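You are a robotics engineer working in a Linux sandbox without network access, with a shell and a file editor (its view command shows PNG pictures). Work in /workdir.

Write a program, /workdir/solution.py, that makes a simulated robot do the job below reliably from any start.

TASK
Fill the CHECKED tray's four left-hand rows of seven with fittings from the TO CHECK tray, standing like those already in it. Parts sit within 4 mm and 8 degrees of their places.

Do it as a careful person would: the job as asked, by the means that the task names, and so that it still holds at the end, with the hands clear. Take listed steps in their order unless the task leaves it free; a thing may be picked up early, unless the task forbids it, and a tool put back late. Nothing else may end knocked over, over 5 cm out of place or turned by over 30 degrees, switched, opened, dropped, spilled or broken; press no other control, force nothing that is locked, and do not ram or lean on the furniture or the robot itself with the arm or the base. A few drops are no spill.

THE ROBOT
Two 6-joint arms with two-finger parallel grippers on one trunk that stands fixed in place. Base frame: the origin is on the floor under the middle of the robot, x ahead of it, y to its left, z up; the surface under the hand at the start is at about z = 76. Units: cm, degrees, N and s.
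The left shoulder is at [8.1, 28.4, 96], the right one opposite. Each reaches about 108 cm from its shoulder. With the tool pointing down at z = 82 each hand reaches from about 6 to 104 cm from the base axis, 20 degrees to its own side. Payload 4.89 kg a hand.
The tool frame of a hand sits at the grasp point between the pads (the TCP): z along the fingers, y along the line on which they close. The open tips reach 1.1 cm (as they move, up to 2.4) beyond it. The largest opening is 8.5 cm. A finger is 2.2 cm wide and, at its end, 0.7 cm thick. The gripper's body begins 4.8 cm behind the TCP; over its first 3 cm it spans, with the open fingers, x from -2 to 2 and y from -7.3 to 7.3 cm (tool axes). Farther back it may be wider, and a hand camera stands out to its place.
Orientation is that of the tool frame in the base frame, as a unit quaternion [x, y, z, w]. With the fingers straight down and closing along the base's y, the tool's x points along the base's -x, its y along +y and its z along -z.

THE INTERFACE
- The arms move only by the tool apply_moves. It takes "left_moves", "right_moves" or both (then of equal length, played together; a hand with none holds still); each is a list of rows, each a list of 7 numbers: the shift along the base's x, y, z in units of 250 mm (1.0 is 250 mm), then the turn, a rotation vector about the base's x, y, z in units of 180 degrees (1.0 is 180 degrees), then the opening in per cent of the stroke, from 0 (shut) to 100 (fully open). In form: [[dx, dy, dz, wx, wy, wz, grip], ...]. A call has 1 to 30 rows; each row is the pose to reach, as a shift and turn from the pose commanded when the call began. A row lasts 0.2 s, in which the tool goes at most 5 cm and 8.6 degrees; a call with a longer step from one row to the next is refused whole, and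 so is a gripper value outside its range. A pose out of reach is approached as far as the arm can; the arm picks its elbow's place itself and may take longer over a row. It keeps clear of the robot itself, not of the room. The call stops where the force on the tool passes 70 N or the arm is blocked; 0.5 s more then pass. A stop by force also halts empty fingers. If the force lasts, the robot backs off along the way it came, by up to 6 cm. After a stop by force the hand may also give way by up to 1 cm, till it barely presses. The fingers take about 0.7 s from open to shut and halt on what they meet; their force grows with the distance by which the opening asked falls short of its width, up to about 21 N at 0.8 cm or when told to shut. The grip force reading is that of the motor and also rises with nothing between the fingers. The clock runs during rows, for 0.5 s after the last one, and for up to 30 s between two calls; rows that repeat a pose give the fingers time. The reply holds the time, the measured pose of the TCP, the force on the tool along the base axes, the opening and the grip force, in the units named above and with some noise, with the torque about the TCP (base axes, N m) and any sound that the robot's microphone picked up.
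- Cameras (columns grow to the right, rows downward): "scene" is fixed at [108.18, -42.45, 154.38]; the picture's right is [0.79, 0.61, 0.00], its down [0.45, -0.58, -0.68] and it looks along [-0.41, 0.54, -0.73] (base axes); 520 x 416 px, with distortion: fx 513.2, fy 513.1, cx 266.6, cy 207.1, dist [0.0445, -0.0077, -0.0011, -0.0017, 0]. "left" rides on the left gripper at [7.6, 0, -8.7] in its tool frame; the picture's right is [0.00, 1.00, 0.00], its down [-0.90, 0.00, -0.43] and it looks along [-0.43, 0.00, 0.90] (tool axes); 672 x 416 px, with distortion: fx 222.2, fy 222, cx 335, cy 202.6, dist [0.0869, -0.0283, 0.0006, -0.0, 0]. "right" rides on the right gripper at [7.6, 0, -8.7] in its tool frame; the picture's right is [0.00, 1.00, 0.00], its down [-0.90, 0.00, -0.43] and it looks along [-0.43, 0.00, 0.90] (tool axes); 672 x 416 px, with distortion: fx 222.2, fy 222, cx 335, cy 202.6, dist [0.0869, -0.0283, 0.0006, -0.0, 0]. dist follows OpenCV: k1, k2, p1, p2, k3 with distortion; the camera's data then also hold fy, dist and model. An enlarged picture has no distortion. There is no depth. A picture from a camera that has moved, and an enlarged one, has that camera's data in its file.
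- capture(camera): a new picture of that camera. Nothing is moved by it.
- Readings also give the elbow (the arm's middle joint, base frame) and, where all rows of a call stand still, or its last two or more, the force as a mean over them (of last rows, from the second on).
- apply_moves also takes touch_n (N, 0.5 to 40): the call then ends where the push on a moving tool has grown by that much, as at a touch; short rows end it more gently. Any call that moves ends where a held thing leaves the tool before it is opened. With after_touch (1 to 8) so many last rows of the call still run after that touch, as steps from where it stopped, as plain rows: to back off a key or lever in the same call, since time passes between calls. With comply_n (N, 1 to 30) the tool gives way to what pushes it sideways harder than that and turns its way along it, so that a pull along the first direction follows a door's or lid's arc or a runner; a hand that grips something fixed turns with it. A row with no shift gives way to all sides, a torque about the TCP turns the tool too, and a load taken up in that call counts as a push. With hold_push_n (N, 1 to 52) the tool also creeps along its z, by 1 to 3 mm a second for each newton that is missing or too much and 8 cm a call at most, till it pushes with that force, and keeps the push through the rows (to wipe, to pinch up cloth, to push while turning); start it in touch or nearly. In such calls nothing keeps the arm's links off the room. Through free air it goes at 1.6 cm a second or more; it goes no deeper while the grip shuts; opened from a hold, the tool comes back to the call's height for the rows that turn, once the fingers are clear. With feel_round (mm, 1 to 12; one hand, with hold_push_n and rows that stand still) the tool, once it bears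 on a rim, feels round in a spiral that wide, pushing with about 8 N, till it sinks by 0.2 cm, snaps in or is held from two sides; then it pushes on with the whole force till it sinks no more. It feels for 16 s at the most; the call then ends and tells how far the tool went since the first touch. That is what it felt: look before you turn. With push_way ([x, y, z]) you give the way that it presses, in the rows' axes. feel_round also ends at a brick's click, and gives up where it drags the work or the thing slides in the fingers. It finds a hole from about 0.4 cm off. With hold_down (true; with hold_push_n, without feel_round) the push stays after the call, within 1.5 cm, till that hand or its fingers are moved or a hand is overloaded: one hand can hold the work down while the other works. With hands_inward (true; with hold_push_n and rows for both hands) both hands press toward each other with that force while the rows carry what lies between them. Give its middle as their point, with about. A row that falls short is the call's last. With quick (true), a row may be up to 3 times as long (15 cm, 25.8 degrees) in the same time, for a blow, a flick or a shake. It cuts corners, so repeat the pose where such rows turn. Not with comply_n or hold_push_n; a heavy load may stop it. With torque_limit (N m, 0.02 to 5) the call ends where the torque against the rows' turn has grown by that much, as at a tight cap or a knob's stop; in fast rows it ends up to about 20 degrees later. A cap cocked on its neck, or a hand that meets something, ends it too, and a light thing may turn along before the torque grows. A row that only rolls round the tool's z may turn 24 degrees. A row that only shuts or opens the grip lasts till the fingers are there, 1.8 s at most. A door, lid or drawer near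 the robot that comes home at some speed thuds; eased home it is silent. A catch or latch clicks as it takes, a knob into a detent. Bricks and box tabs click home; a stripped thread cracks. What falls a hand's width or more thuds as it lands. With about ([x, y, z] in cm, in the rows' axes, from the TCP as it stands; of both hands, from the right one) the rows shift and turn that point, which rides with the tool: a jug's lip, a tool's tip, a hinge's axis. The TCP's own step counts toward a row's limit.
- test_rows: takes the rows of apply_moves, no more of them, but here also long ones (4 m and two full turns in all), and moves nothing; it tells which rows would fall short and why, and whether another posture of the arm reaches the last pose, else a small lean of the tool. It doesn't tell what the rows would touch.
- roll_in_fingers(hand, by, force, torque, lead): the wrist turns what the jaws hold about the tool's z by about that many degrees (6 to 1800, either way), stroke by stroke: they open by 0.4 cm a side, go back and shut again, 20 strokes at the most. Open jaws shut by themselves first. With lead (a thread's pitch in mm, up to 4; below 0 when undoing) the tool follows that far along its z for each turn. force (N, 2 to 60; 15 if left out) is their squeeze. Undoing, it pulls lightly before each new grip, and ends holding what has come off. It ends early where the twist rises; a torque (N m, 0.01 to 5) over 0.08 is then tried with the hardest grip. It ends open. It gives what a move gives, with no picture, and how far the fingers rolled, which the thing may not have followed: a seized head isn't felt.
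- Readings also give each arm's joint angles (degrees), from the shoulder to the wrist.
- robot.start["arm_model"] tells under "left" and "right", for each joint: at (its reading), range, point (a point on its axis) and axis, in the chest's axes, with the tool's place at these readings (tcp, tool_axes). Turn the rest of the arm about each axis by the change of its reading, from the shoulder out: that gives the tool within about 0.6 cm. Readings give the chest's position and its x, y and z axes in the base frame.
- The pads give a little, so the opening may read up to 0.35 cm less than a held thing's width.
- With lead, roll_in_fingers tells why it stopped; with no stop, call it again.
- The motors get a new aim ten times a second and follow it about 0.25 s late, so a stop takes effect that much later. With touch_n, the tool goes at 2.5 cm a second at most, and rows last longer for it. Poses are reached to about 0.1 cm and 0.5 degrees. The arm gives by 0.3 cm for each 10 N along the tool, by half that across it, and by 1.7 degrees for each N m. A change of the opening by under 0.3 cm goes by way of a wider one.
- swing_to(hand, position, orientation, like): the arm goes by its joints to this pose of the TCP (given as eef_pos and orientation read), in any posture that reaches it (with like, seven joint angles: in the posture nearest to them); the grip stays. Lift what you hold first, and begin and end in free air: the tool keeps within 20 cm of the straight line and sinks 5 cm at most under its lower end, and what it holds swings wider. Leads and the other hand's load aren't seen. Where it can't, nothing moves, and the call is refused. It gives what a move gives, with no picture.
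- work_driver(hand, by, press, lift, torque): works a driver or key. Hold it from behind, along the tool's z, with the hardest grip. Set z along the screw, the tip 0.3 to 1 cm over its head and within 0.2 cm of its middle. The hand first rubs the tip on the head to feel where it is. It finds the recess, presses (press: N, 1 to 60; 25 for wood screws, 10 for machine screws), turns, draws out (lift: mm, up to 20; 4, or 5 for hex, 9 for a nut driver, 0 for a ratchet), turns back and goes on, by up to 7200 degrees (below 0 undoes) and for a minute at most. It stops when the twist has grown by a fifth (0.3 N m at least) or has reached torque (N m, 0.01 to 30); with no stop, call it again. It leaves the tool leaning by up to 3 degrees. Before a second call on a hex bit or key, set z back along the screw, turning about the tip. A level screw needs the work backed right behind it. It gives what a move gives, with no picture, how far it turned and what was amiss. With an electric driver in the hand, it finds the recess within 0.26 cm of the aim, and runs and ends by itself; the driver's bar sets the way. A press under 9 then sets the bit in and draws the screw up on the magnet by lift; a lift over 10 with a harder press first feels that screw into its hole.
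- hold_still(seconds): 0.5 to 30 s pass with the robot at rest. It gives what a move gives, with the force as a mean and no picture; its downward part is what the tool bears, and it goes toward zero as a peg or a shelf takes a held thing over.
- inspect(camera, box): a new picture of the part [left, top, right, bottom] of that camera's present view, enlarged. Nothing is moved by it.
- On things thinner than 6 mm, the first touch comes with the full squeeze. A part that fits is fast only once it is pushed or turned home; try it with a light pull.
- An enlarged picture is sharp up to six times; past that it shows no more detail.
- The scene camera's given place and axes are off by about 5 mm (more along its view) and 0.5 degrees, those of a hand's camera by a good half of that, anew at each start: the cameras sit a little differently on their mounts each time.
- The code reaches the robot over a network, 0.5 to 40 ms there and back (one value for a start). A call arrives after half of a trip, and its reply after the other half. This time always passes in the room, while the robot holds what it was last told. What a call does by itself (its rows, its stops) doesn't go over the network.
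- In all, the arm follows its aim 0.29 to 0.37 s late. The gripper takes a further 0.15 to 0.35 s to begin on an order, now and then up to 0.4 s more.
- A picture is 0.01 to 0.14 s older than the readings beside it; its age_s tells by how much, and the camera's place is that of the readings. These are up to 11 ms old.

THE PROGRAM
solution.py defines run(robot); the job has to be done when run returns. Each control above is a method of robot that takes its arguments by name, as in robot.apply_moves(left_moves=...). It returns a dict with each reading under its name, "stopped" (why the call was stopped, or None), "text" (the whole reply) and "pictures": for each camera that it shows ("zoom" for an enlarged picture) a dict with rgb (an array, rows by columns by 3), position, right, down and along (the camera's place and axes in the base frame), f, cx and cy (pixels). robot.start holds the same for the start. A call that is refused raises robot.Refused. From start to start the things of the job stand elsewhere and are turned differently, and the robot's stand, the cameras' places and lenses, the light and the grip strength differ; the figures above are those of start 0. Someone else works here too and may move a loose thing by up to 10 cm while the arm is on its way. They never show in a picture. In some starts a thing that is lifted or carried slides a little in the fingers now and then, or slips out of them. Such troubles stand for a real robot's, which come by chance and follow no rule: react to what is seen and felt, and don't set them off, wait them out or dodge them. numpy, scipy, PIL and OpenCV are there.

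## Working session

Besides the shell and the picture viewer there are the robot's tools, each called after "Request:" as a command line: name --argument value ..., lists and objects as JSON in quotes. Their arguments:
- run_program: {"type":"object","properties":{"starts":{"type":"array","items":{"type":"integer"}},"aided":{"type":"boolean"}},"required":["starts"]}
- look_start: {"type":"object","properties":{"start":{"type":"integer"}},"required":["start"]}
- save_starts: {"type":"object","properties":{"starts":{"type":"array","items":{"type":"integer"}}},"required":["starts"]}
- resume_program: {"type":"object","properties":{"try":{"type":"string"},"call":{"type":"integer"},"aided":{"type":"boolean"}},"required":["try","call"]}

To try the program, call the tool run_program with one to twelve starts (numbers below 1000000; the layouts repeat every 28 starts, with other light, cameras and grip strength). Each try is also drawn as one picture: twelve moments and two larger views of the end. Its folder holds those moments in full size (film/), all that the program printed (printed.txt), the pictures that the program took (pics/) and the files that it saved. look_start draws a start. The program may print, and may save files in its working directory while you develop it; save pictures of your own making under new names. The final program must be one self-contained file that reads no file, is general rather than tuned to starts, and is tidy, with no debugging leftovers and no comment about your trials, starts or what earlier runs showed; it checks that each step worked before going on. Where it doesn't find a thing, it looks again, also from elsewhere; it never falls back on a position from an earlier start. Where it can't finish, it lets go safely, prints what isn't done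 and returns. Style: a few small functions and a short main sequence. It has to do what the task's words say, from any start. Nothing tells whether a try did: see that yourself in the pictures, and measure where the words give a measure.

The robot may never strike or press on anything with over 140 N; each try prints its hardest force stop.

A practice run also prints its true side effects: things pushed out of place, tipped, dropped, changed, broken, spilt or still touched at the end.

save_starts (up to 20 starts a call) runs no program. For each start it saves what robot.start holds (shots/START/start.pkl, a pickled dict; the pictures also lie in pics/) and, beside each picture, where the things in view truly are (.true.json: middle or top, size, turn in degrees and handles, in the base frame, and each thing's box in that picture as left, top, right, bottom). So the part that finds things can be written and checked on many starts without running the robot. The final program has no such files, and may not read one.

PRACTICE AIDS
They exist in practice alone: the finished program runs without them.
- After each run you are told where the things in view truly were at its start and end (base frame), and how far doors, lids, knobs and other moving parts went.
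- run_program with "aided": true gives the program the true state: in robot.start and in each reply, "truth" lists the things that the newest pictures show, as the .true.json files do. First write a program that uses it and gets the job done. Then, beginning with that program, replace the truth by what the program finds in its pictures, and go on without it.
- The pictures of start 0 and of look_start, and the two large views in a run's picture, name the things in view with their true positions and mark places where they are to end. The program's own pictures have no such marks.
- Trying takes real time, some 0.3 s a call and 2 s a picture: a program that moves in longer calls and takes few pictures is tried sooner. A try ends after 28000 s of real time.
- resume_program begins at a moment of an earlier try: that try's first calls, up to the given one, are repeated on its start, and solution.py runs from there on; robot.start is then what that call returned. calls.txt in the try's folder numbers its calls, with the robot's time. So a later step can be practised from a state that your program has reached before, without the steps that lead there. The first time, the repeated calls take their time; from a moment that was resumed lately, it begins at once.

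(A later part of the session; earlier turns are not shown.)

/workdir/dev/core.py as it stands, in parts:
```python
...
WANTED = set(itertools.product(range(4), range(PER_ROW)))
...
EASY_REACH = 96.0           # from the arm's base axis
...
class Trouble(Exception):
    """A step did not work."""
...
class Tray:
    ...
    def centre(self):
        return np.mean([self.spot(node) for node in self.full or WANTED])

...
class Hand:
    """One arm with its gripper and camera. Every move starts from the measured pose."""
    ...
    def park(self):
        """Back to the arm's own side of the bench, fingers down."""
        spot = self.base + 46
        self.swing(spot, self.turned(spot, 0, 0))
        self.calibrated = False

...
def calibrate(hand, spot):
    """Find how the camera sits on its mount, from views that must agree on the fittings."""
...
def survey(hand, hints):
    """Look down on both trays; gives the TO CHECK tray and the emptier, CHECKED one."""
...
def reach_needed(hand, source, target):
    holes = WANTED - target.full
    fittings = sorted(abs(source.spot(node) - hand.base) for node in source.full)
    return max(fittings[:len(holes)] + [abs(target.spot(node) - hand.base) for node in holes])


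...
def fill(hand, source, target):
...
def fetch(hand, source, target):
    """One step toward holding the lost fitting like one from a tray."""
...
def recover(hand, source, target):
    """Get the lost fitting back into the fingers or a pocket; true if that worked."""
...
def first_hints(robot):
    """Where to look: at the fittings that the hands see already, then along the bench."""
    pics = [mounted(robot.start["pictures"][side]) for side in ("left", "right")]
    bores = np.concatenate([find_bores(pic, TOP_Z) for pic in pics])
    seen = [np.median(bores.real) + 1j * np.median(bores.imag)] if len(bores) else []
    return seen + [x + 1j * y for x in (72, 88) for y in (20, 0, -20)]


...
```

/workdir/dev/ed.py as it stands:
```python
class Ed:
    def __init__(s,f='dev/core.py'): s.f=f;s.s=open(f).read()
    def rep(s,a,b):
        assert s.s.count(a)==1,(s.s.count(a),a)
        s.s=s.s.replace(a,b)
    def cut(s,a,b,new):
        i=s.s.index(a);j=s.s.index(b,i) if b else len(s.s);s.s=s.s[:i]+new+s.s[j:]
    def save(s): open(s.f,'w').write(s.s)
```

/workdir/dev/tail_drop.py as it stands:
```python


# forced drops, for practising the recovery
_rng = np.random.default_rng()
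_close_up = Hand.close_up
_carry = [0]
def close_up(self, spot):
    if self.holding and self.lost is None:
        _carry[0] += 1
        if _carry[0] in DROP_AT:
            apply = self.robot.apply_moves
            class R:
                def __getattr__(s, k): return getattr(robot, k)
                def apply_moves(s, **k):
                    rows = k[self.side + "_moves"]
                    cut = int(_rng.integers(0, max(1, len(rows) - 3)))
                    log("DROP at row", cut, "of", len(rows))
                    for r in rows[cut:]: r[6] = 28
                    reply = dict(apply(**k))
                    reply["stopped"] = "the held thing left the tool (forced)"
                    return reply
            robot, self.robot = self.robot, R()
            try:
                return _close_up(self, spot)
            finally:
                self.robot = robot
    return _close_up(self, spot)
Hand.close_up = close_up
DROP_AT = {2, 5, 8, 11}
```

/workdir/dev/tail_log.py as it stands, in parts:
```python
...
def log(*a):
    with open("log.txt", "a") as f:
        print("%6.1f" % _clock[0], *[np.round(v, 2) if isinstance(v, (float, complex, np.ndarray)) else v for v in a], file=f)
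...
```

View /workdir/view/a.png

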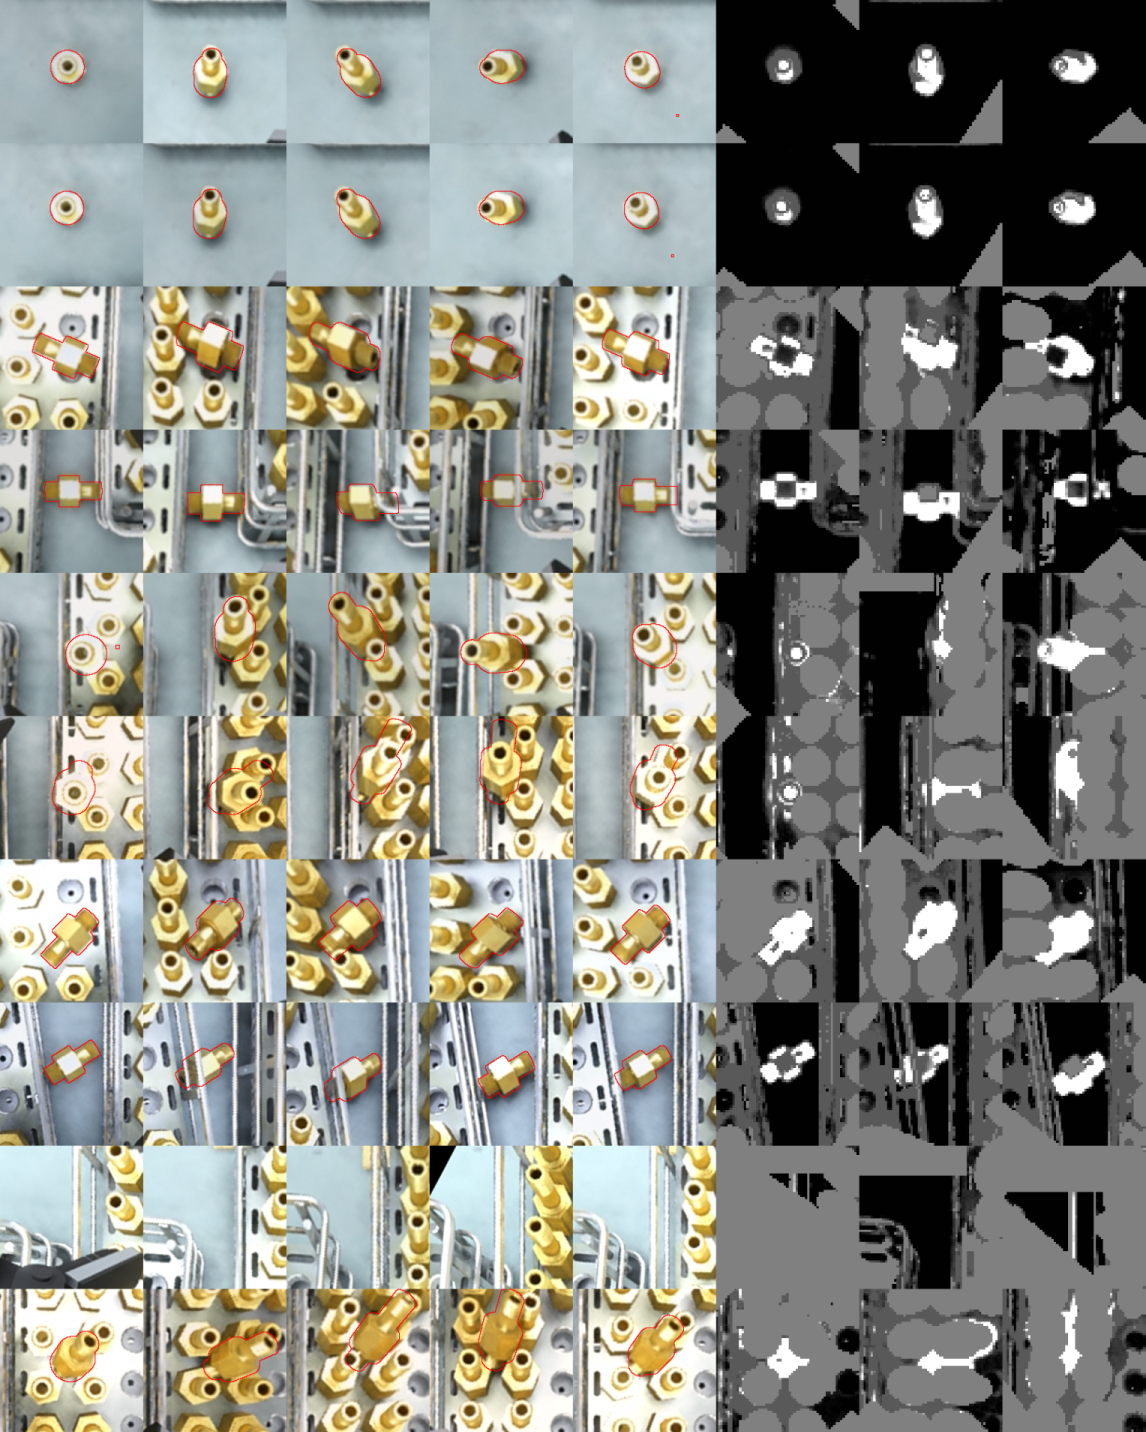

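```bash
cd /workdir; cat > /tmp/e2.py <<'E'
import sys;sys.path.insert(0,'dev')
from ed import Ed
e=Ed()
e.rep('''    """A step did not work."""
''','''    """A step did not work."""


def attempt(step, *arguments):
    """Do a step; true if it worked, else say what went wrong."""
    try:
        step(*arguments)
    except Trouble as trouble:
        print("Trouble:", trouble)
        return False
    return True
''')
e.cut('''        try:
            fetch(hand, source, target)''','''        if hand.lost is None or (fail''','''        if not attempt(fetch, hand, source, target):
            failures += 1
            attempt(hand.retreat)
''')
e.cut('def run(robot):',None,'''class Job:
    """The hand at work, the parked one, and what is known of the trays."""

    def __init__(self, robot):
        self.hand, self.other = Hand(robot, "left"), Hand(robot, "right")
        self.hints, self.trays = first_hints(robot), None
        self.done, self.given_up = False, []

    def advance(self):
        """Look at both trays anew, then fill the holes or hand over to the better placed arm."""
        hand = self.hand
        if not hand.calibrated:
            self.hints.append(self.hints.pop(0))
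            calibrate(hand, self.hints[-1])
            self.hints.insert(0, self.hints.pop())
        if hand.lost is not None and not recover(hand, *self.trays):
            self.given_up.append(hand.lost[1])
            hand.lost = None
        self.trays = source, target = survey(hand, self.hints)
        self.hints[:0] = target.centre(), source.centre()
        self.done = WANTED <= target.full
        if self.done:
            return
        limit = max(EASY_REACH, reach_needed(self.other, source, target) + 1)
        if reach_needed(hand, source, target) > limit and not hand.holding:
            hand.park()
            self.hand, self.other = self.other, hand
        else:
            fill(hand, source, target)

    def finish(self):
        """Let go, clear away, and say how the job stands."""
        if self.hand.holding:
            attempt(set_down, self.hand, *self.trays)
            print("Not done: a fitting is left on the bench.")
        attempt(self.hand.park)
        for spot in self.given_up:
            print(f"Not done: a fitting lies loose near x = {spot.real:.0f}, y = {spot.imag:.0f}.")
        if self.done:
            print("The four left-hand rows of the CHECKED tray are full.")
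        elif self.trays:
            print("Not done: not seen filled (row, place):", sorted(WANTED - self.trays[1].full))
        else:
            print("Not done: the trays were not found.")


def run(robot):
    job = Job(robot)
    attempt(job.other.park)
    for _ in range(20):
        if not attempt(job.advance):
            attempt(job.hand.retreat)
        if job.done:
            break
    job.finish()
''')
e.save()
E
python3 /tmp/e2.py; grep -n "def advance" -A 8 dev/core.py
```

```text
788:    def advance(self):
789-        """Look at both trays anew, then fill the holes or hand over to the better placed arm."""
790-        hand = self.hand
791-        if not hand.calibrated:
792-            self.hints.append(self.hints.pop(0))
793-            calibrate(hand, self.hints[-1])
794-            self.hints.insert(0, self.hints.pop())
795-        if hand.lost is not None and not recover(hand, *self.trays):
796-            self.given_up.append(hand.lost[1])
```

```bash
cd /workdir; cat > /tmp/e3.py <<'E'
import sys;sys.path.insert(0,'dev')
from ed import Ed
e=Ed()
e.cut('''        if not hand.calibrated:
            self.hints.append''','''        if hand.lost is not None and not recover''','''        if not hand.calibrated and not any(attempt(calibrate, hand, hint) for hint in self.hints):
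            raise Trouble("the camera could not be checked against the fittings")
''')
e.rep('''        self.hints[:0] = target.centre(), source.centre()
''','''        self.hints = [target.centre(), source.centre(), *SEARCH]
''')
e.rep('''    return seen + [x + 1j * y for x in (72, 88) for y in (20, 0, -20)]
''','''    return seen + SEARCH
''')
e.rep('''CLOSE_UP = [''','''SEARCH = [x + 1j * y for x in (72, 88) for y in (20, 0, -20)]       # where to look for the trays
CLOSE_UP = [''')
e.save()
E
python3 /tmp/e3.py; cat dev/core.py dev/tail_log.py dev/tail_drop.py > solution.py; python3 -c "import solution"
```

```text
(no output)
```

Request:
run_program --starts '[2,7,20,13,14,16]'

```text
start 2: the program ran to its end; ended at 1704 s after 894 calls; force stops 0; side effects: none; picture: runs/016_start2/film.png
truly, at the start (base frame, cm): brass fitting middle [83.0, -2.8, 80.7], turned 86.0 degrees; brass fitting middle [83.1, -6.5, 80.7], turned 35.0 degrees; brass fitting middle [83.1, -10.1, 80.7], turned 79.0 degrees; brass fitting middle [79.3, -10.2, 80.7], turned -77.0 degrees; brass fitting middle [61.0, -2.8, 80.7], turned -26.0 degrees; brass fitting middle [64.6, -2.7, 80.7], turned -150.0 degrees; brass fitting middle [68.3, -2.8, 80.7], turned 160.0 degrees; brass fitting middle [72.0, -2.7, 80.7], turned -28.0 degrees; brass fitting middle [75.7, -2.8, 80.7], turned -31.0 degrees; brass fitting middle [79.4, -2.8, 80.7], turned 144.0 degrees; brass fitting middle [60.9, -6.4, 80.7], turned -139.0 degrees; brass fitting middle [64.7, -6.4, 80.7], turned 159.0 degrees; brass fitting middle [68.3, -6.4, 80.7], turned -142.0 degrees; brass fitting middle [71.9, -6.4, 80.7], turned -85.0 degrees; brass fitting middle [75.6, -6.5, 80.7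], turned 143.0 degrees; brass fitting middle [79.3, -6.5, 80.7], turned 144.0 degrees
truly, at the end (base frame, cm): brass fitting middle [84.6, -3.2, 80.7], turned 85.0 degrees; brass fitting middle [84.6, -7.0, 80.7], turned 33.0 degrees; brass fitting middle [84.4, -10.6, 80.7], turned 78.0 degrees; brass fitting middle [80.6, -10.5, 80.7], turned -78.0 degrees; brass fitting middle [62.5, -2.6, 80.7], turned -28.0 degrees; brass fitting middle [66.2, -2.6, 80.7], turned -152.0 degrees; brass fitting middle [69.8, -2.8, 80.7], turned 159.0 degrees; brass fitting middle [73.2, -2.8, 80.8], turned -32.0 degrees; brass fitting middle [77.5, -2.9, 80.8], turned -32.0 degrees; brass fitting middle [80.9, -3.1, 80.7], turned 147.0 degrees; brass fitting middle [62.4, -6.2, 80.7], turned -141.0 degrees; brass fitting middle [66.1, -6.3, 80.7], turned 158.0 degrees; brass fitting middle [69.7, -6.4, 80.7], turned -144.0 degrees; brass fitting middle [73.1, -6.7, 80.8], turned -89.0 degrees; brass fitting middle [77.3, -6.8, 80.7], turned 147.0 degrees; brass fitting middle [80.7, -6.9, 80.7], turned 142.0 degrees
Trouble: a fitting slipped out of the fingers
Trouble: the fingers missed a fitting
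Trouble: a fitting slipped out of the fingers
Trouble: a fitting slipped out of the fingers
Trouble: a fitting slipped out of the fingers
Trouble: a dropped fitting lies where the fingers cannot get at it
Trouble: a dropped fitting lies where the fingers cannot get at it
Trouble: a dropped fitting lies where the fingers cannot get at it
Trouble: a dropped fitting lies where the fingers cannot get at it
Trouble: a dropped fitting lies where the fingers cannot get at it
Trouble: a fitting slipped out of the fingers
Trouble: the fingers missed a fitting
Trouble: a dropped fitting lies where the fingers cannot get at it
Trouble: a dropped fitting lies where the fingers cannot get at it
Trouble: a dropped fitting lies where the fingers cannot get at it
Trouble: a dropped fitting lies where the fingers cannot get at it
Trouble: a dropped fitting lies where the fingers cannot get at it
Trouble: the arm did not get where it was sent
Trouble: the arm did not get where it was sent
Trouble: the arm did not get where it was sent
Trouble: the arm did not get where it was sent
Trouble: the arm did not get where it was sent
Trouble: the arm did not get where it was sent
Trouble: the arm did not get where it was sent
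Trouble: the arm did not get where it was sent
Trouble: the arm did not get where it was sent
Trouble: the arm did not get where it was sent
Trouble: the arm did not get where it was sent
Trouble: the arm did not get where it was sent
Trouble: the arm did not get where it was sent
Trouble: the arm did not get where it was sent
Trouble: the arm did not get where it was sent
Trouble: the arm did not get where it was sent
Not done: a fitting is left on the bench.
Not done: a fitting lies loose near x = 75, y = -4.
Not done: not seen filled (row, place): [(0, 3), (0, 4), (1, 3), (3, 0), (3, 1), (3, 2), (3, 3), (3, 4)]

start 7: the program ran to its end; ended at 1181 s after 693 calls; force stops 0; side effects: none; picture: runs/016_start7/film.png
truly, at the start (base frame, cm): brass fitting middle [93.0, -2.8, 80.7], turned 86.0 degrees; brass fitting middle [93.1, -6.5, 80.7], turned 35.0 degrees; brass fitting middle [93.1, -10.1, 80.7], turned 79.0 degrees; brass fitting middle [89.3, -10.2, 80.7], turned -77.0 degrees; brass fitting middle [71.0, -2.8, 80.7], turned -26.0 degrees; brass fitting middle [74.6, -2.7, 80.7], turned -150.0 degrees; brass fitting middle [78.3, -2.8, 80.7], turned 160.0 degrees; brass fitting middle [82.0, -2.7, 80.7], turned -28.0 degrees; brass fitting middle [85.7, -2.8, 80.7], turned -31.0 degrees; brass fitting middle [89.4, -2.8, 80.7], turned 144.0 degrees; brass fitting middle [70.9, -6.4, 80.7], turned -139.0 degrees; brass fitting middle [74.7, -6.4, 80.7], turned 159.0 degrees; brass fitting middle [78.3, -6.4, 80.7], turned -142.0 degrees; brass fitting middle [81.9, -6.5, 80.7], turned -85.0 degrees; brass fitting middle [85.6, -6.5, 80.7], turned 143.0 degrees; brass fitting middle [89.3, -6.5, 80.7], turned 144.0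 degrees
truly, at the end (base frame, cm): brass fitting middle [93.0, -2.8, 80.7], turned 86.0 degrees; brass fitting middle [93.1, -6.5, 80.7], turned 35.0 degrees; brass fitting middle [93.1, -10.1, 80.7], turned 79.0 degrees; brass fitting middle [89.3, -10.2, 80.7], turned -77.0 degrees; brass fitting middle [71.0, -2.8, 80.7], turned -26.0 degrees; brass fitting middle [74.7, -2.7, 80.7], turned -149.0 degrees; brass fitting middle [78.3, -2.8, 80.7], turned 160.0 degrees; brass fitting middle [82.0, -2.7, 80.7], turned -28.0 degrees; brass fitting middle [85.7, -2.8, 80.7], turned -31.0 degrees; brass fitting middle [89.4, -2.8, 80.7], turned 144.0 degrees; brass fitting middle [70.8, -6.5, 80.7], turned -138.0 degrees; brass fitting middle [74.7, -6.6, 80.7], turned 163.0 degrees; brass fitting middle [78.3, -6.4, 80.7], turned -142.0 degrees; brass fitting middle [81.9, -6.5, 80.7], turned -85.0 degrees; brass fitting middle [85.6, -6.5, 80.7], turned 143.0 degrees; brass fitting middle [89.3, -6.5, 80.7], turned 144.0 degrees
Trouble: a fitting slipped out of the fingers
Trouble: the fingers missed a fitting
Trouble: the fingers missed a fitting
Trouble: a fitting slipped out of the fingers
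Trouble: a dropped fitting lies where the fingers cannot get at it
Trouble: a dropped fitting lies where the fingers cannot get at it
Trouble: a dropped fitting lies where the fingers cannot get at it
Trouble: a fitting slipped out of the fingers
Trouble: a dropped fitting lies where the fingers cannot get at it
Trouble: a dropped fitting lies where the fingers cannot get at it
Trouble: a dropped fitting lies where the fingers cannot get at it
Trouble: a dropped fitting lies where the fingers cannot get at it
Trouble: a dropped fitting lies where the fingers cannot get at it
Trouble: a dropped fitting lies where the fingers cannot get at it
Trouble: a fitting slipped out of the fingers
Trouble: a dropped fitting lies where the fingers cannot get at it
Trouble: a dropped fitting lies where the fingers cannot get at it
Trouble: a dropped fitting lies where the fingers cannot get at it
Trouble: a dropped fitting lies where the fingers cannot get at it
Trouble: a dropped fitting lies where the fingers cannot get at it
Trouble: a dropped fitting lies where the fingers cannot get at it
Trouble: a fitting slipped out of the fingers
Not done: a fitting lies loose near x = 84, y = 9.
Not done: a fitting lies loose near x = 84, y = 9.
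Not done: a fitting lies loose near x = 84, y = 9.
The four left-hand rows of the CHECKED tray are full.

start 20: the program ran to its end; ended at 1285 s after 807 calls; force stops 0; side effects: none; picture: runs/016_start20/film.png
truly, at the start (base frame, cm): brass fitting middle [83.0, 12.2, 80.7], turned 86.0 degrees; brass fitting middle [83.1, 8.5, 80.7], turned 35.0 degrees; brass fitting middle [83.1, 4.9, 80.7], turned 79.0 degrees; brass fitting middle [79.3, 4.8, 80.7], turned -77.0 degrees; brass fitting middle [61.0, 12.2, 80.7], turned -26.0 degrees; brass fitting middle [64.6, 12.3, 80.7], turned -150.0 degrees; brass fitting middle [68.3, 12.2, 80.7], turned 160.0 degrees; brass fitting middle [72.0, 12.3, 80.7], turned -28.0 degrees; brass fitting middle [75.7, 12.2, 80.7], turned -31.0 degrees; brass fitting middle [79.4, 12.2, 80.7], turned 144.0 degrees; brass fitting middle [60.9, 8.6, 80.7], turned -139.0 degrees; brass fitting middle [64.7, 8.6, 80.7], turned 159.0 degrees; brass fitting middle [68.3, 8.6, 80.7], turned -142.0 degrees; brass fitting middle [72.0, 8.6, 80.7], turned -85.0 degrees; brass fitting middle [75.6, 8.5, 80.7], turned 143.0 degrees; brass fitting middle [79.3, 8.5, 80.7], turned 144.0 degrees
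truly, at the end (base frame, cm): brass fitting middle [83.0, 12.2, 80.7], turned 86.0 degrees; brass fitting middle [83.1, 8.5, 80.7], turned 35.0 degrees; brass fitting middle [83.1, 4.9, 80.7], turned 79.0 degrees; brass fitting middle [79.3, 4.8, 80.7], turned -77.0 degrees; brass fitting middle [61.2, 12.2, 80.7], turned -23.0 degrees; brass fitting middle [64.6, 12.2, 80.7], turned -151.0 degrees; brass fitting middle [68.3, 12.2, 80.7], turned 160.0 degrees; brass fitting middle [72.0, 12.3, 80.7], turned -28.0 degrees; brass fitting middle [75.6, 12.3, 80.7], turned -30.0 degrees; brass fitting middle [79.5, 12.3, 80.7], turned 142.0 degrees; brass fitting middle [60.9, 8.6, 80.7], turned -139.0 degrees; brass fitting middle [64.7, 8.6, 80.7], turned 159.0 degrees; brass fitting middle [68.3, 8.6, 80.7], turned -142.0 degrees; brass fitting middle [72.0, 8.6, 80.7], turned -85.0 degrees; brass fitting middle [75.6, 8.4, 80.7], turned 144.0 degrees; brass fitting middle [79.4, 8.4, 80.7], turned 145.0 degrees
Trouble: a fitting slipped out of the fingers
Trouble: a fitting is not where it was
Trouble: a fitting is not where it was
Trouble: a fitting is not where it was
Trouble: a fitting is not where it was
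Trouble: a fitting is not where it was
Trouble: a fitting is not where it was
Trouble: a fitting slipped out of the fingers
Trouble: a fitting slipped out of the fingers
Trouble: a fitting slipped out of the fingers
Trouble: a fitting is not where it was
Trouble: a fitting is not where it was
Trouble: a fitting is not where it was
Trouble: a fitting is not where it was
Trouble: a fitting is not where it was
Trouble: a fitting is not where it was
Trouble: the arm did not get where it was sent
Trouble: a fitting slipped out of the fingers
Trouble: a fitting is not where it was
Trouble: a fitting is not where it was
Trouble: a fitting is not where it was
Trouble: a fitting is not where it was
Trouble: a fitting is not where it was
Trouble: a fitting is not where it was
Trouble: a fitting slipped out of the fingers
Trouble: a fitting is not where it was
Trouble: a fitting is not where it was
Trouble: a fitting is not where it was
Trouble: a fitting is not where it was
Trouble: a fitting is not where it was
Trouble: a fitting is not where it was
Not done: a fitting lies loose near x = 70, y = 19.
Not done: a fitting lies loose near x = 70, y = 19.
Not done: a fitting lies loose near x = 70, y = 19.
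Not done: a fitting lies loose near x = 70, y = 19.
The four left-hand rows of the CHECKED tray are full.

start 13: the program ran to its end; ended at 916 s after 520 calls; force stops 0; side effects: none; picture: runs/016_start13/film.png
truly, at the start (base frame, cm): brass fitting middle [93.0, 2.2, 80.7], turned 86.0 degrees; brass fitting middle [93.1, -1.5, 80.7], turned 35.0 degrees; brass fitting middle [93.1, -5.1, 80.7], turned 79.0 degrees; brass fitting middle [89.3, -5.2, 80.7], turned -77.0 degrees; brass fitting middle [71.0, 2.2, 80.7], turned -26.0 degrees; brass fitting middle [74.6, 2.3, 80.7], turned -150.0 degrees; brass fitting middle [78.3, 2.2, 80.7], turned 160.0 degrees; brass fitting middle [82.0, 2.3, 80.7], turned -28.0 degrees; brass fitting middle [85.7, 2.2, 80.7], turned -31.0 degrees; brass fitting middle [89.4, 2.2, 80.7], turned 144.0 degrees; brass fitting middle [70.9, -1.4, 80.7], turned -139.0 degrees; brass fitting middle [74.7, -1.4, 80.7], turned 159.0 degrees; brass fitting middle [78.3, -1.4, 80.7], turned -142.0 degrees; brass fitting middle [82.0, -1.5, 80.7], turned -85.0 degrees; brass fitting middle [85.6, -1.5, 80.7], turned 143.0 degrees; brass fitting middle [89.3, -1.5, 80.7], turned 144.0 degrees
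truly, at the end (base frame, cm): brass fitting middle [93.0, 2.2, 80.7], turned 86.0 degrees; brass fitting middle [93.1, -1.5, 80.7], turned 35.0 degrees; brass fitting middle [93.1, -5.1, 80.7], turned 79.0 degrees; brass fitting middle [89.3, -5.2, 80.7], turned -77.0 degrees; brass fitting middle [70.9, 2.2, 80.7], turned -28.0 degrees; brass fitting middle [74.6, 2.3, 80.7], turned -150.0 degrees; brass fitting middle [78.3, 2.2, 80.7], turned 160.0 degrees; brass fitting middle [82.0, 2.3, 80.7], turned -28.0 degrees; brass fitting middle [85.7, 2.2, 80.7], turned -31.0 degrees; brass fitting middle [89.4, 2.2, 80.7], turned 144.0 degrees; brass fitting middle [71.0, -1.5, 80.7], turned -118.0 degrees; brass fitting middle [74.7, -1.4, 80.7], turned 159.0 degrees; brass fitting middle [78.3, -1.4, 80.7], turned -142.0 degrees; brass fitting middle [82.0, -1.5, 80.7], turned -85.0 degrees; brass fitting middle [85.6, -1.5, 80.7], turned 143.0 degrees; brass fitting middle [89.3, -1.5, 80.7], turned 144.0 degrees
Trouble: a fitting slipped out of the fingers
Trouble: a dropped fitting lies where the fingers cannot get at it
Trouble: a dropped fitting lies where the fingers cannot get at it
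Trouble: a dropped fitting lies where the fingers cannot get at it
Trouble: a dropped fitting lies where the fingers cannot get at it
Trouble: a dropped fitting lies where the fingers cannot get at it
Trouble: a dropped fitting lies where the fingers cannot get at it
Trouble: a fitting slipped out of the fingers
Trouble: a fitting slipped out of the fingers
Trouble: a dropped fitting lies where the fingers cannot get at it
Trouble: the arm did not get where it was sent
Trouble: the arm did not get where it was sent
Trouble: a fitting slipped out of the fingers
Not done: a fitting lies loose near x = 76, y = 9.
The four left-hand rows of the CHECKED tray are full.

start 14: the program ran to its end; ended at 1417 s after 1045 calls; force stops 0; side effects: none; picture: runs/016_start14/film.png
truly, at the start (base frame, cm): brass fitting middle [93.0, -2.8, 80.7], turned 86.0 degrees; brass fitting middle [93.1, -6.5, 80.7], turned 35.0 degrees; brass fitting middle [93.1, -10.1, 80.7], turned 79.0 degrees; brass fitting middle [89.3, -10.2, 80.7], turned -77.0 degrees; brass fitting middle [71.0, -2.8, 80.7], turned -26.0 degrees; brass fitting middle [74.6, -2.7, 80.7], turned -150.0 degrees; brass fitting middle [78.3, -2.8, 80.7], turned 160.0 degrees; brass fitting middle [82.0, -2.7, 80.7], turned -28.0 degrees; brass fitting middle [85.7, -2.8, 80.7], turned -31.0 degrees; brass fitting middle [89.4, -2.8, 80.7], turned 144.0 degrees; brass fitting middle [70.9, -6.4, 80.7], turned -139.0 degrees; brass fitting middle [74.7, -6.4, 80.7], turned 159.0 degrees; brass fitting middle [78.3, -6.4, 80.7], turned -142.0 degrees; brass fitting middle [81.9, -6.5, 80.7], turned -85.0 degrees; brass fitting middle [85.6, -6.5, 80.7], turned 143.0 degrees; brass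 fitting middle [89.3, -6.5, 80.7], turned 144.0 degrees
truly, at the end (base frame, cm): brass fitting middle [92.9, -3.0, 80.7], turned 87.0 degrees; brass fitting middle [93.1, -6.5, 80.7], turned 35.0 degrees; brass fitting middle [93.1, -10.3, 80.7], turned 72.0 degrees; brass fitting middle [89.2, -10.3, 80.7], turned -68.0 degrees; brass fitting middle [70.9, -3.1, 80.7], turned -26.0 degrees; brass fitting middle [74.5, -3.0, 80.7], turned -150.0 degrees; brass fitting middle [78.2, -3.1, 80.7], turned 161.0 degrees; brass fitting middle [81.9, -3.0, 80.7], turned -27.0 degrees; brass fitting middle [85.6, -3.0, 80.7], turned -31.0 degrees; brass fitting middle [89.3, -3.0, 80.7], turned 144.0 degrees; brass fitting middle [70.9, -6.8, 80.7], turned -139.0 degrees; brass fitting middle [74.6, -6.7, 80.7], turned 159.0 degrees; brass fitting middle [78.2, -6.7, 80.7], turned -142.0 degrees; brass fitting middle [81.9, -6.7, 80.7], turned -84.0 degrees; brass fitting middle [85.6, -6.8, 80.7], turned 143.0 degrees; brass fitting middle [89.2, -6.7, 80.7], turned 144.0 degrees
Trouble: a fitting slipped out of the fingers
Trouble: a fitting slipped out of the fingers
Trouble: a fitting slipped out of the fingers
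Trouble: a dropped fitting was not found
Trouble: a dropped fitting was not found
Trouble: a dropped fitting was not found
Trouble: a dropped fitting was not found
Trouble: a dropped fitting was not found
Trouble: a dropped fitting was not found
Trouble: a fitting slipped out of the fingers
Not done: a fitting lies loose near x = 88, y = -16.
The four left-hand rows of the CHECKED tray are full.

start 16: the program ran to its end; ended at 1692 s after 1054 calls; force stops 0; side effects: source fitting on the floor; picture: runs/016_start16/film.png
truly, at the start (base frame, cm): brass fitting middle [88.0, -2.8, 80.7], turned 86.0 degrees; brass fitting middle [88.1, -6.5, 80.7], turned 35.0 degrees; brass fitting middle [88.1, -10.1, 80.7], turned 79.0 degrees; brass fitting middle [84.3, -10.2, 80.7], turned -77.0 degrees; brass fitting middle [66.0, -2.8, 80.7], turned -26.0 degrees; brass fitting middle [69.6, -2.7, 80.7], turned -150.0 degrees; brass fitting middle [73.3, -2.8, 80.7], turned 160.0 degrees; brass fitting middle [77.0, -2.7, 80.7], turned -28.0 degrees; brass fitting middle [80.7, -2.8, 80.7], turned -31.0 degrees; brass fitting middle [84.4, -2.8, 80.7], turned 144.0 degrees; brass fitting middle [65.9, -6.4, 80.7], turned -139.0 degrees; brass fitting middle [69.7, -6.4, 80.7], turned 159.0 degrees; brass fitting middle [73.3, -6.4, 80.7], turned -142.0 degrees; brass fitting middle [77.0, -6.4, 80.7], turned -85.0 degrees; brass fitting middle [80.6, -6.5, 80.7], turned 143.0 degrees; brass fitting middle [84.3, -6.5, 80.7], turned 144.0 degrees
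truly, at the end (base frame, cm): brass fitting middle [88.0, -2.8, 80.7], turned 86.0 degrees; brass fitting middle [88.1, -6.5, 80.7], turned 35.0 degrees; brass fitting middle [88.1, -10.1, 80.7], turned 79.0 degrees; brass fitting middle [84.3, -10.2, 80.7], turned -77.0 degrees; brass fitting middle [65.8, -2.7, 80.7], turned -27.0 degrees; brass fitting middle [69.7, -2.7, 80.7], turned -148.0 degrees; brass fitting middle [73.3, -2.8, 80.7], turned 160.0 degrees; brass fitting middle [77.0, -2.7, 80.7], turned -27.0 degrees; brass fitting middle [80.7, -2.8, 80.7], turned -31.0 degrees; brass fitting middle [84.4, -2.8, 80.7], turned 144.0 degrees; brass fitting middle [65.9, -6.5, 80.7], turned -139.0 degrees; brass fitting middle [69.7, -6.4, 80.7], turned 159.0 degrees; brass fitting middle [73.2, -6.4, 80.7], turned -143.0 degrees; brass fitting middle [77.0, -6.6, 80.7], turned -84.0 degrees; brass fitting middle [80.6, -6.5, 80.7], turned 143.0 degrees; brass fitting middle [84.3, -6.5, 80.7], turned 144.0 degrees
Trouble: a fitting slipped out of the fingers
Trouble: the arm did not get where it was sent
Trouble: the arm did not get where it was sent
Trouble: the arm did not get where it was sent
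Trouble: a fitting slipped out of the fingers
Trouble: a fitting slipped out of the fingers
Trouble: a fitting slipped out of the fingers
Trouble: a fitting slipped out of the fingers
Trouble: a fitting slipped out of the fingers
Trouble: a fitting slipped out of the fingers
Trouble: a dropped fitting was not found
Trouble: a dropped fitting was not found
Trouble: a dropped fitting was not found
Trouble: a dropped fitting was not found
Trouble: a dropped fitting was not found
Not done: a fitting lies loose near x = 40, y = 15.
The four left-hand rows of the CHECKED tray are full.
```

```bash
cd /workdir; cat > dev/lg.sh <<'E'
grep -v -E "confirm|  in |  foot|place \(|  grip|swung|GRASP (at|down)|FETCH|calib|forced|in read" runs/$1/log.txt | sed -e "s/np.complex128//g; s/Trouble(//; s/  */ /g; s/; the commanded pose is now the measured one//" | cut -c1-${2:-130}
E
bash dev/lg.sh 016_start2 | awk '{k=$2$3$4$5; if (k!=p) print; p=k}' | head -64
```

```text
 22.1 survey left [((58.65+8.7j), 0.9, 56, 10), ((60.99-2.7j), -0.1, 16, 31)] holes 12
 51.0 DROP at row 0 of 7
 65.3 STRAY 1 (72.92+9j) [72.55 9.04 80.65] [-0.58 0.81 0.13]
 65.3 GRASP [72.99 9.45 82.57] [ 0.01 -0.47 -0.88] [ 0. -60. 0.] 4.8 -0.14
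 109.0 TROUBLE in shut_on 'the fingers missed a fitting')
 121.7 STRAY 2 (73.75+8.64j) [73.3 8.95 80.54] [-0.7 0.72 0.05]
 121.7 GRASP [73.98 8.97 82.51] [-0.33 -0.01 -0.94] [ 0. -100. 0.] 3.5 0.01
 161.5 GRASP shut 2.77
 195.7 STRAY 3 (47.68-9.22j) [ 48.27 -10.12 77.17] [ 0.47 -0.88 -0.01]
 195.7 GRASP [ 48.31 -10.12 78.35] [-0.03 -0. -1. ] [ 0. -90. 0.] 4.8 1.06
 223.9 GRASP shut 2.97
 256.7 STRAY 4 (47.08-9.03j) [ 47.78 -10.09 77.21] [-0.49 0.87 -0.02]
 256.7 GRASP [47.17 -9.03 78.21] [ 0.39 -0.67 -0.63] [ 0. -40. 0.] 4.8 4.63
 283.2 GRASP shut 3.0
 317.9 STRAY 5 (47.89-10.83j) [ 48.18 -11.19 77.95] [0. 0.04 1. ]
 336.2 RECOVERED
 350.2 survey left [((58.65+8.71j), 0.9, 43, 13), ((60.99-2.73j), -0.0, 17, 30)] holes 11
 399.3 DROP at row 1 of 7
 423.4 STRAY 7 (59.52+3.11j) [60.3 2.51 77.4 ] [-0.8 0.59 0.04]
 423.4 GRASP [59.76 3.19 78.72] [ 0.09 0.2 -0.98] [-101. 42. -101.] 6.67 0.06
 466.4 GRASP shut 2.66
 468.1 STOP stopped in row 6 (left hand): the held thing left the tool; the commanded pose is now the [59.73 2.99 81.48] 0.0
 481.4 STRAY 8 (59.99+3.4j) [60.98 2.86 77.38] [-0.9 0.44 -0. ]
 481.4 GRASP [60.61 3. 78.36] [ 0.02 0.03 -1. ] [47. 81. 47.] 5.83 0.27
 520.2 GRASP shut 5.11
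 553.3 STRAY 9 (47.33-9.26j) [ 47.99 -10.31 77.26] [-0.46 0.89 -0.01]
 553.3 GRASP [47.38 -9.24 78.27] [ 0.38 -0.67 -0.63] [ 0. -40. 0.] 4.8 4.39
 581.6 GRASP shut 2.99
 616.1 STRAY 10 (48.13-10.86j) [ 48.45 -11.17 77.81] [-0.05 0.07 1. ]
 638.1 RECOVERED
 652.6 survey left [((58.64+8.67j), 1.0, 47, 21), ((62.56-2.51j), -1.7, 19, 27)] holes 9
 696.0 DROP at row 4 of 8
 729.9 STRAY 13 (82.73-5.15j) [82.53 -5. 80.48] [-0.28 0.31 -0.91]
 729.9 TROUBLE in plan_grasp 'a dropped fitting lies where the fingers cannot get at it')
 748.7 STRAY 14 (82.93-5.2j) [82.42 -4.94 80.68] [-0.33 0.25 -0.91]
 748.7 TROUBLE in plan_grasp 'a dropped fitting lies where the fingers cannot get at it')
 768.0 STRAY 15 (82.82-5.14j) [82.41 -4.99 80.69] [-0.17 0.21 -0.96]
 768.0 TROUBLE in plan_grasp 'a dropped fitting lies where the fingers cannot get at it')
 787.1 STRAY 16 (82.81-5.19j) [82.39 -4.94 80.64] [-0.19 0.23 -0.95]
 787.1 TROUBLE in plan_grasp 'a dropped fitting lies where the fingers cannot get at it')
 806.0 STRAY 17 (82.79-5.14j) [82.83 -5.21 80.62] [-0.87 0.46 -0.16]
 806.0 TROUBLE in plan_grasp 'a dropped fitting lies where the fingers cannot get at it')
 837.0 STRAY 18 (82.83-5.01j) [82.28 -4.98 81.32] [-0.55 -0.37 0.75]
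 837.0 GRASP [80.38 -5.3 85.09] [ 0.29 -0.24 -0.93] [ 0. -40. 0.] 2.3 0.21
 880.4 GRASP shut 1.61
 910.0 STRAY 19 (47.68-7.26j) [48.43 -8.18 77.24] [-0.57 0.82 0.01]
 910.0 GRASP [48.26 -7.75 78.54] [ 0.39 -0.66 -0.64] [ 0. -40. 0.] 4.8 3.66
 937.7 GRASP shut 2.98
 973.1 STRAY 20 (49.47-10.27j) [ 49.78 -10.65 78. ] [-0.02 0.06 1. ]
 996.1 RECOVERED
1010.2 survey left [((58.61+8.75j), 0.8, 46, 24), ((62.55-2.54j), -1.7, 21, 31)] holes 7
1054.2 DROP at row 3 of 8
1088.7 STRAY 23 (75.68-4.95j) [75.33 -4.74 81.75] [-0.01 -0.85 0.53]
1088.7 GRASP [75.53 -4.68 83.82] [-0.1 -0.03 -1. ] [ 0. -60. 0.] 3.5 -0.14
1130.7 TROUBLE in shut_on 'the fingers missed a fitting')
1147.1 STRAY 24 (75.53-4.94j) [75.17 -4.54 81.33] [ 0.02 -0.86 0.51]
1147.1 TROUBLE in plan_grasp 'a dropped fitting lies where the fingers cannot get at it')
1182.4 STRAY 25 (75.57-4.94j) [75.18 -4.51 81.36] [ 0.01 -0.85 0.53]
1182.4 TROUBLE in plan_grasp 'a dropped fitting lies where the fingers cannot get at it')
1218.4 STRAY 26 (75.58-4.91j) [75.21 -4.49 81.31] [ 0.01 -0.86 0.51]
1218.4 TROUBLE in plan_grasp 'a dropped fitting lies where the fingers cannot get at it')
1254.1 STRAY 27 (75.61-4.89j) [75.23 -4.49 81.33] [ 0.01 -0.84 0.54]
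1254.1 TROUBLE in plan_grasp 'a dropped fitting lies where the fingers cannot get at it')
1290.4 STRAY 28 (75.63-4.89j) [75.28 -4.48 81.3 ] [-0. -0.85 0.53]
```

```bash
cd /workdir; bash dev/lg.sh 016_start7 | head -34; echo; bash dev/lg.sh 016_start20 | head -16
```

```text
 26.2 survey left [((71.49+9.16j), 3.0, 55, 14), ((71.04-2.73j), -0.1, 16, 39)] holes 12
 52.4 survey right [((71.39+8.99j), 3.2, 52, 0), ((70.91-2.9j), 0.1, 16, 29)] holes 12
 89.1 DROP at row 0 of 8
 103.4 STRAY 1 (81.92+9.38j) [81.24 9.4 81.29] [-0.01 0.95 0.32]
 103.4 GRASP [80.56 10.89 84.03] [ 0.29 0.31 -0.91] [ 0. 90. 0.] 2.3 -0.11
 132.7 TROUBLE in shut_on 'the fingers missed a fitting')
 145.1 STRAY 2 (82.04+9.4j) [81.48 9.36 81.23] [0.01 0.94 0.34]
 145.1 GRASP [81.24 10.79 84.04] [ 0.12 0.34 -0.93] [ 0. -90. 0.] 2.8 -0.03
 181.1 TROUBLE in shut_on 'the fingers missed a fitting')
 197.6 STRAY 3 (82.08+9.36j) [81.46 9.33 81.27] [-0. 0.94 0.35]
 197.6 GRASP [81.24 11.08 84.2 ] [ 0.1 0.19 -0.98] [ 0. 80. 0.] 2.8 0.05
 225.5 GRASP shut 1.43
 231.7 STOP stopped (right hand): the held thing left the tool; the commanded pose is now the measured [ 75.95 7.39 102.54] 0.01
 231.7 SOUND heard: thud
 252.4 STRAY 5 (84+8.79j) [83.92 8.59 80.81] [ 0.97 0.26 -0.01]
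 252.4 TROUBLE in plan_grasp 'a dropped fitting lies where the fingers cannot get at it')
 274.0 STRAY 6 (84.12+8.79j) [83.91 8.57 80.79] [ 0.97 0.26 -0.03]
 274.0 TROUBLE in plan_grasp 'a dropped fitting lies where the fingers cannot get at it')
 297.5 STRAY 7 (84.11+8.77j) [83.92 8.58 80.72] [ 0.97 0.26 -0.02]
 297.5 TROUBLE in plan_grasp 'a dropped fitting lies where the fingers cannot get at it')
 310.7 GAVE UP
 322.4 survey right [((71.37+8.99j), 3.2, 47, 3), ((70.91-2.89j), 0.0, 17, 49)] holes 11
 380.9 DROP at row 3 of 8
 405.2 STRAY 9 (84.07+8.7j) [83.94 8.57 80.82] [ 0.96 0.27 -0.06]
 405.2 TROUBLE in plan_grasp 'a dropped fitting lies where the fingers cannot get at it')
 429.1 STRAY 10 (84.14+8.77j) [83.96 8.6 80.8 ] [ 0.97 0.25 -0.03]
 429.1 TROUBLE in plan_grasp 'a dropped fitting lies where the fingers cannot get at it')
 452.9 STRAY 11 (83.96+8.8j) [83.92 8.58 80.81] [ 0.97 0.26 -0.03]
 452.9 TROUBLE in plan_grasp 'a dropped fitting lies where the fingers cannot get at it')
 474.9 STRAY 12 (84.12+8.78j) [83.95 8.57 80.8 ] [ 0.97 0.25 -0.04]
 474.9 TROUBLE in plan_grasp 'a dropped fitting lies where the fingers cannot get at it')
 498.9 STRAY 13 (84.15+8.77j) [83.92 8.59 80.84] [ 0.96 0.27 -0.02]
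 498.9 TROUBLE in plan_grasp 'a dropped fitting lies where the fingers cannot get at it')
 526.1 STRAY 14 (84.12+8.79j) [83.95 8.57 80.79] [ 0.97 0.25 -0.02]

 26.8 survey left [((58.18+22.84j), 8.5, 48, 9), ((60.94+12.29j), 0.0, 16, 35)] holes 12
 60.3 DROP at row 1 of 7
 62.4 SOUND heard: thud
 84.6 STRAY 2 (69.99+19.39j) [70.4 19.47 77.99] [0.02 0.39 0.92]
 95.1 TROUBLE in pick 'a fitting is not where it was')
 107.1 STRAY 3 (70+19.47j) [70.39 19.47 78.08] [0.01 0.39 0.92]
 116.4 TROUBLE in pick 'a fitting is not where it was')
 128.4 STRAY 4 (69.99+19.47j) [70.38 19.43 78.13] [0.02 0.38 0.92]
 139.7 TROUBLE in pick 'a fitting is not where it was')
 151.7 STRAY 5 (69.98+19.43j) [70.38 19.45 78.08] [0.02 0.41 0.91]
 166.8 TROUBLE in pick 'a fitting is not where it was')
 178.9 STRAY 6 (69.98+19.45j) [70.36 19.43 78.12] [-0. 0.38 0.93]
 190.2 TROUBLE in pick 'a fitting is not where it was')
 202.2 STRAY 7 (70.16+19.43j) [70.34 19.43 78.15] [0.02 0.38 0.93]
 211.4 TROUBLE in pick 'a fitting is not where it was')
 214.4 GAVE UP
```

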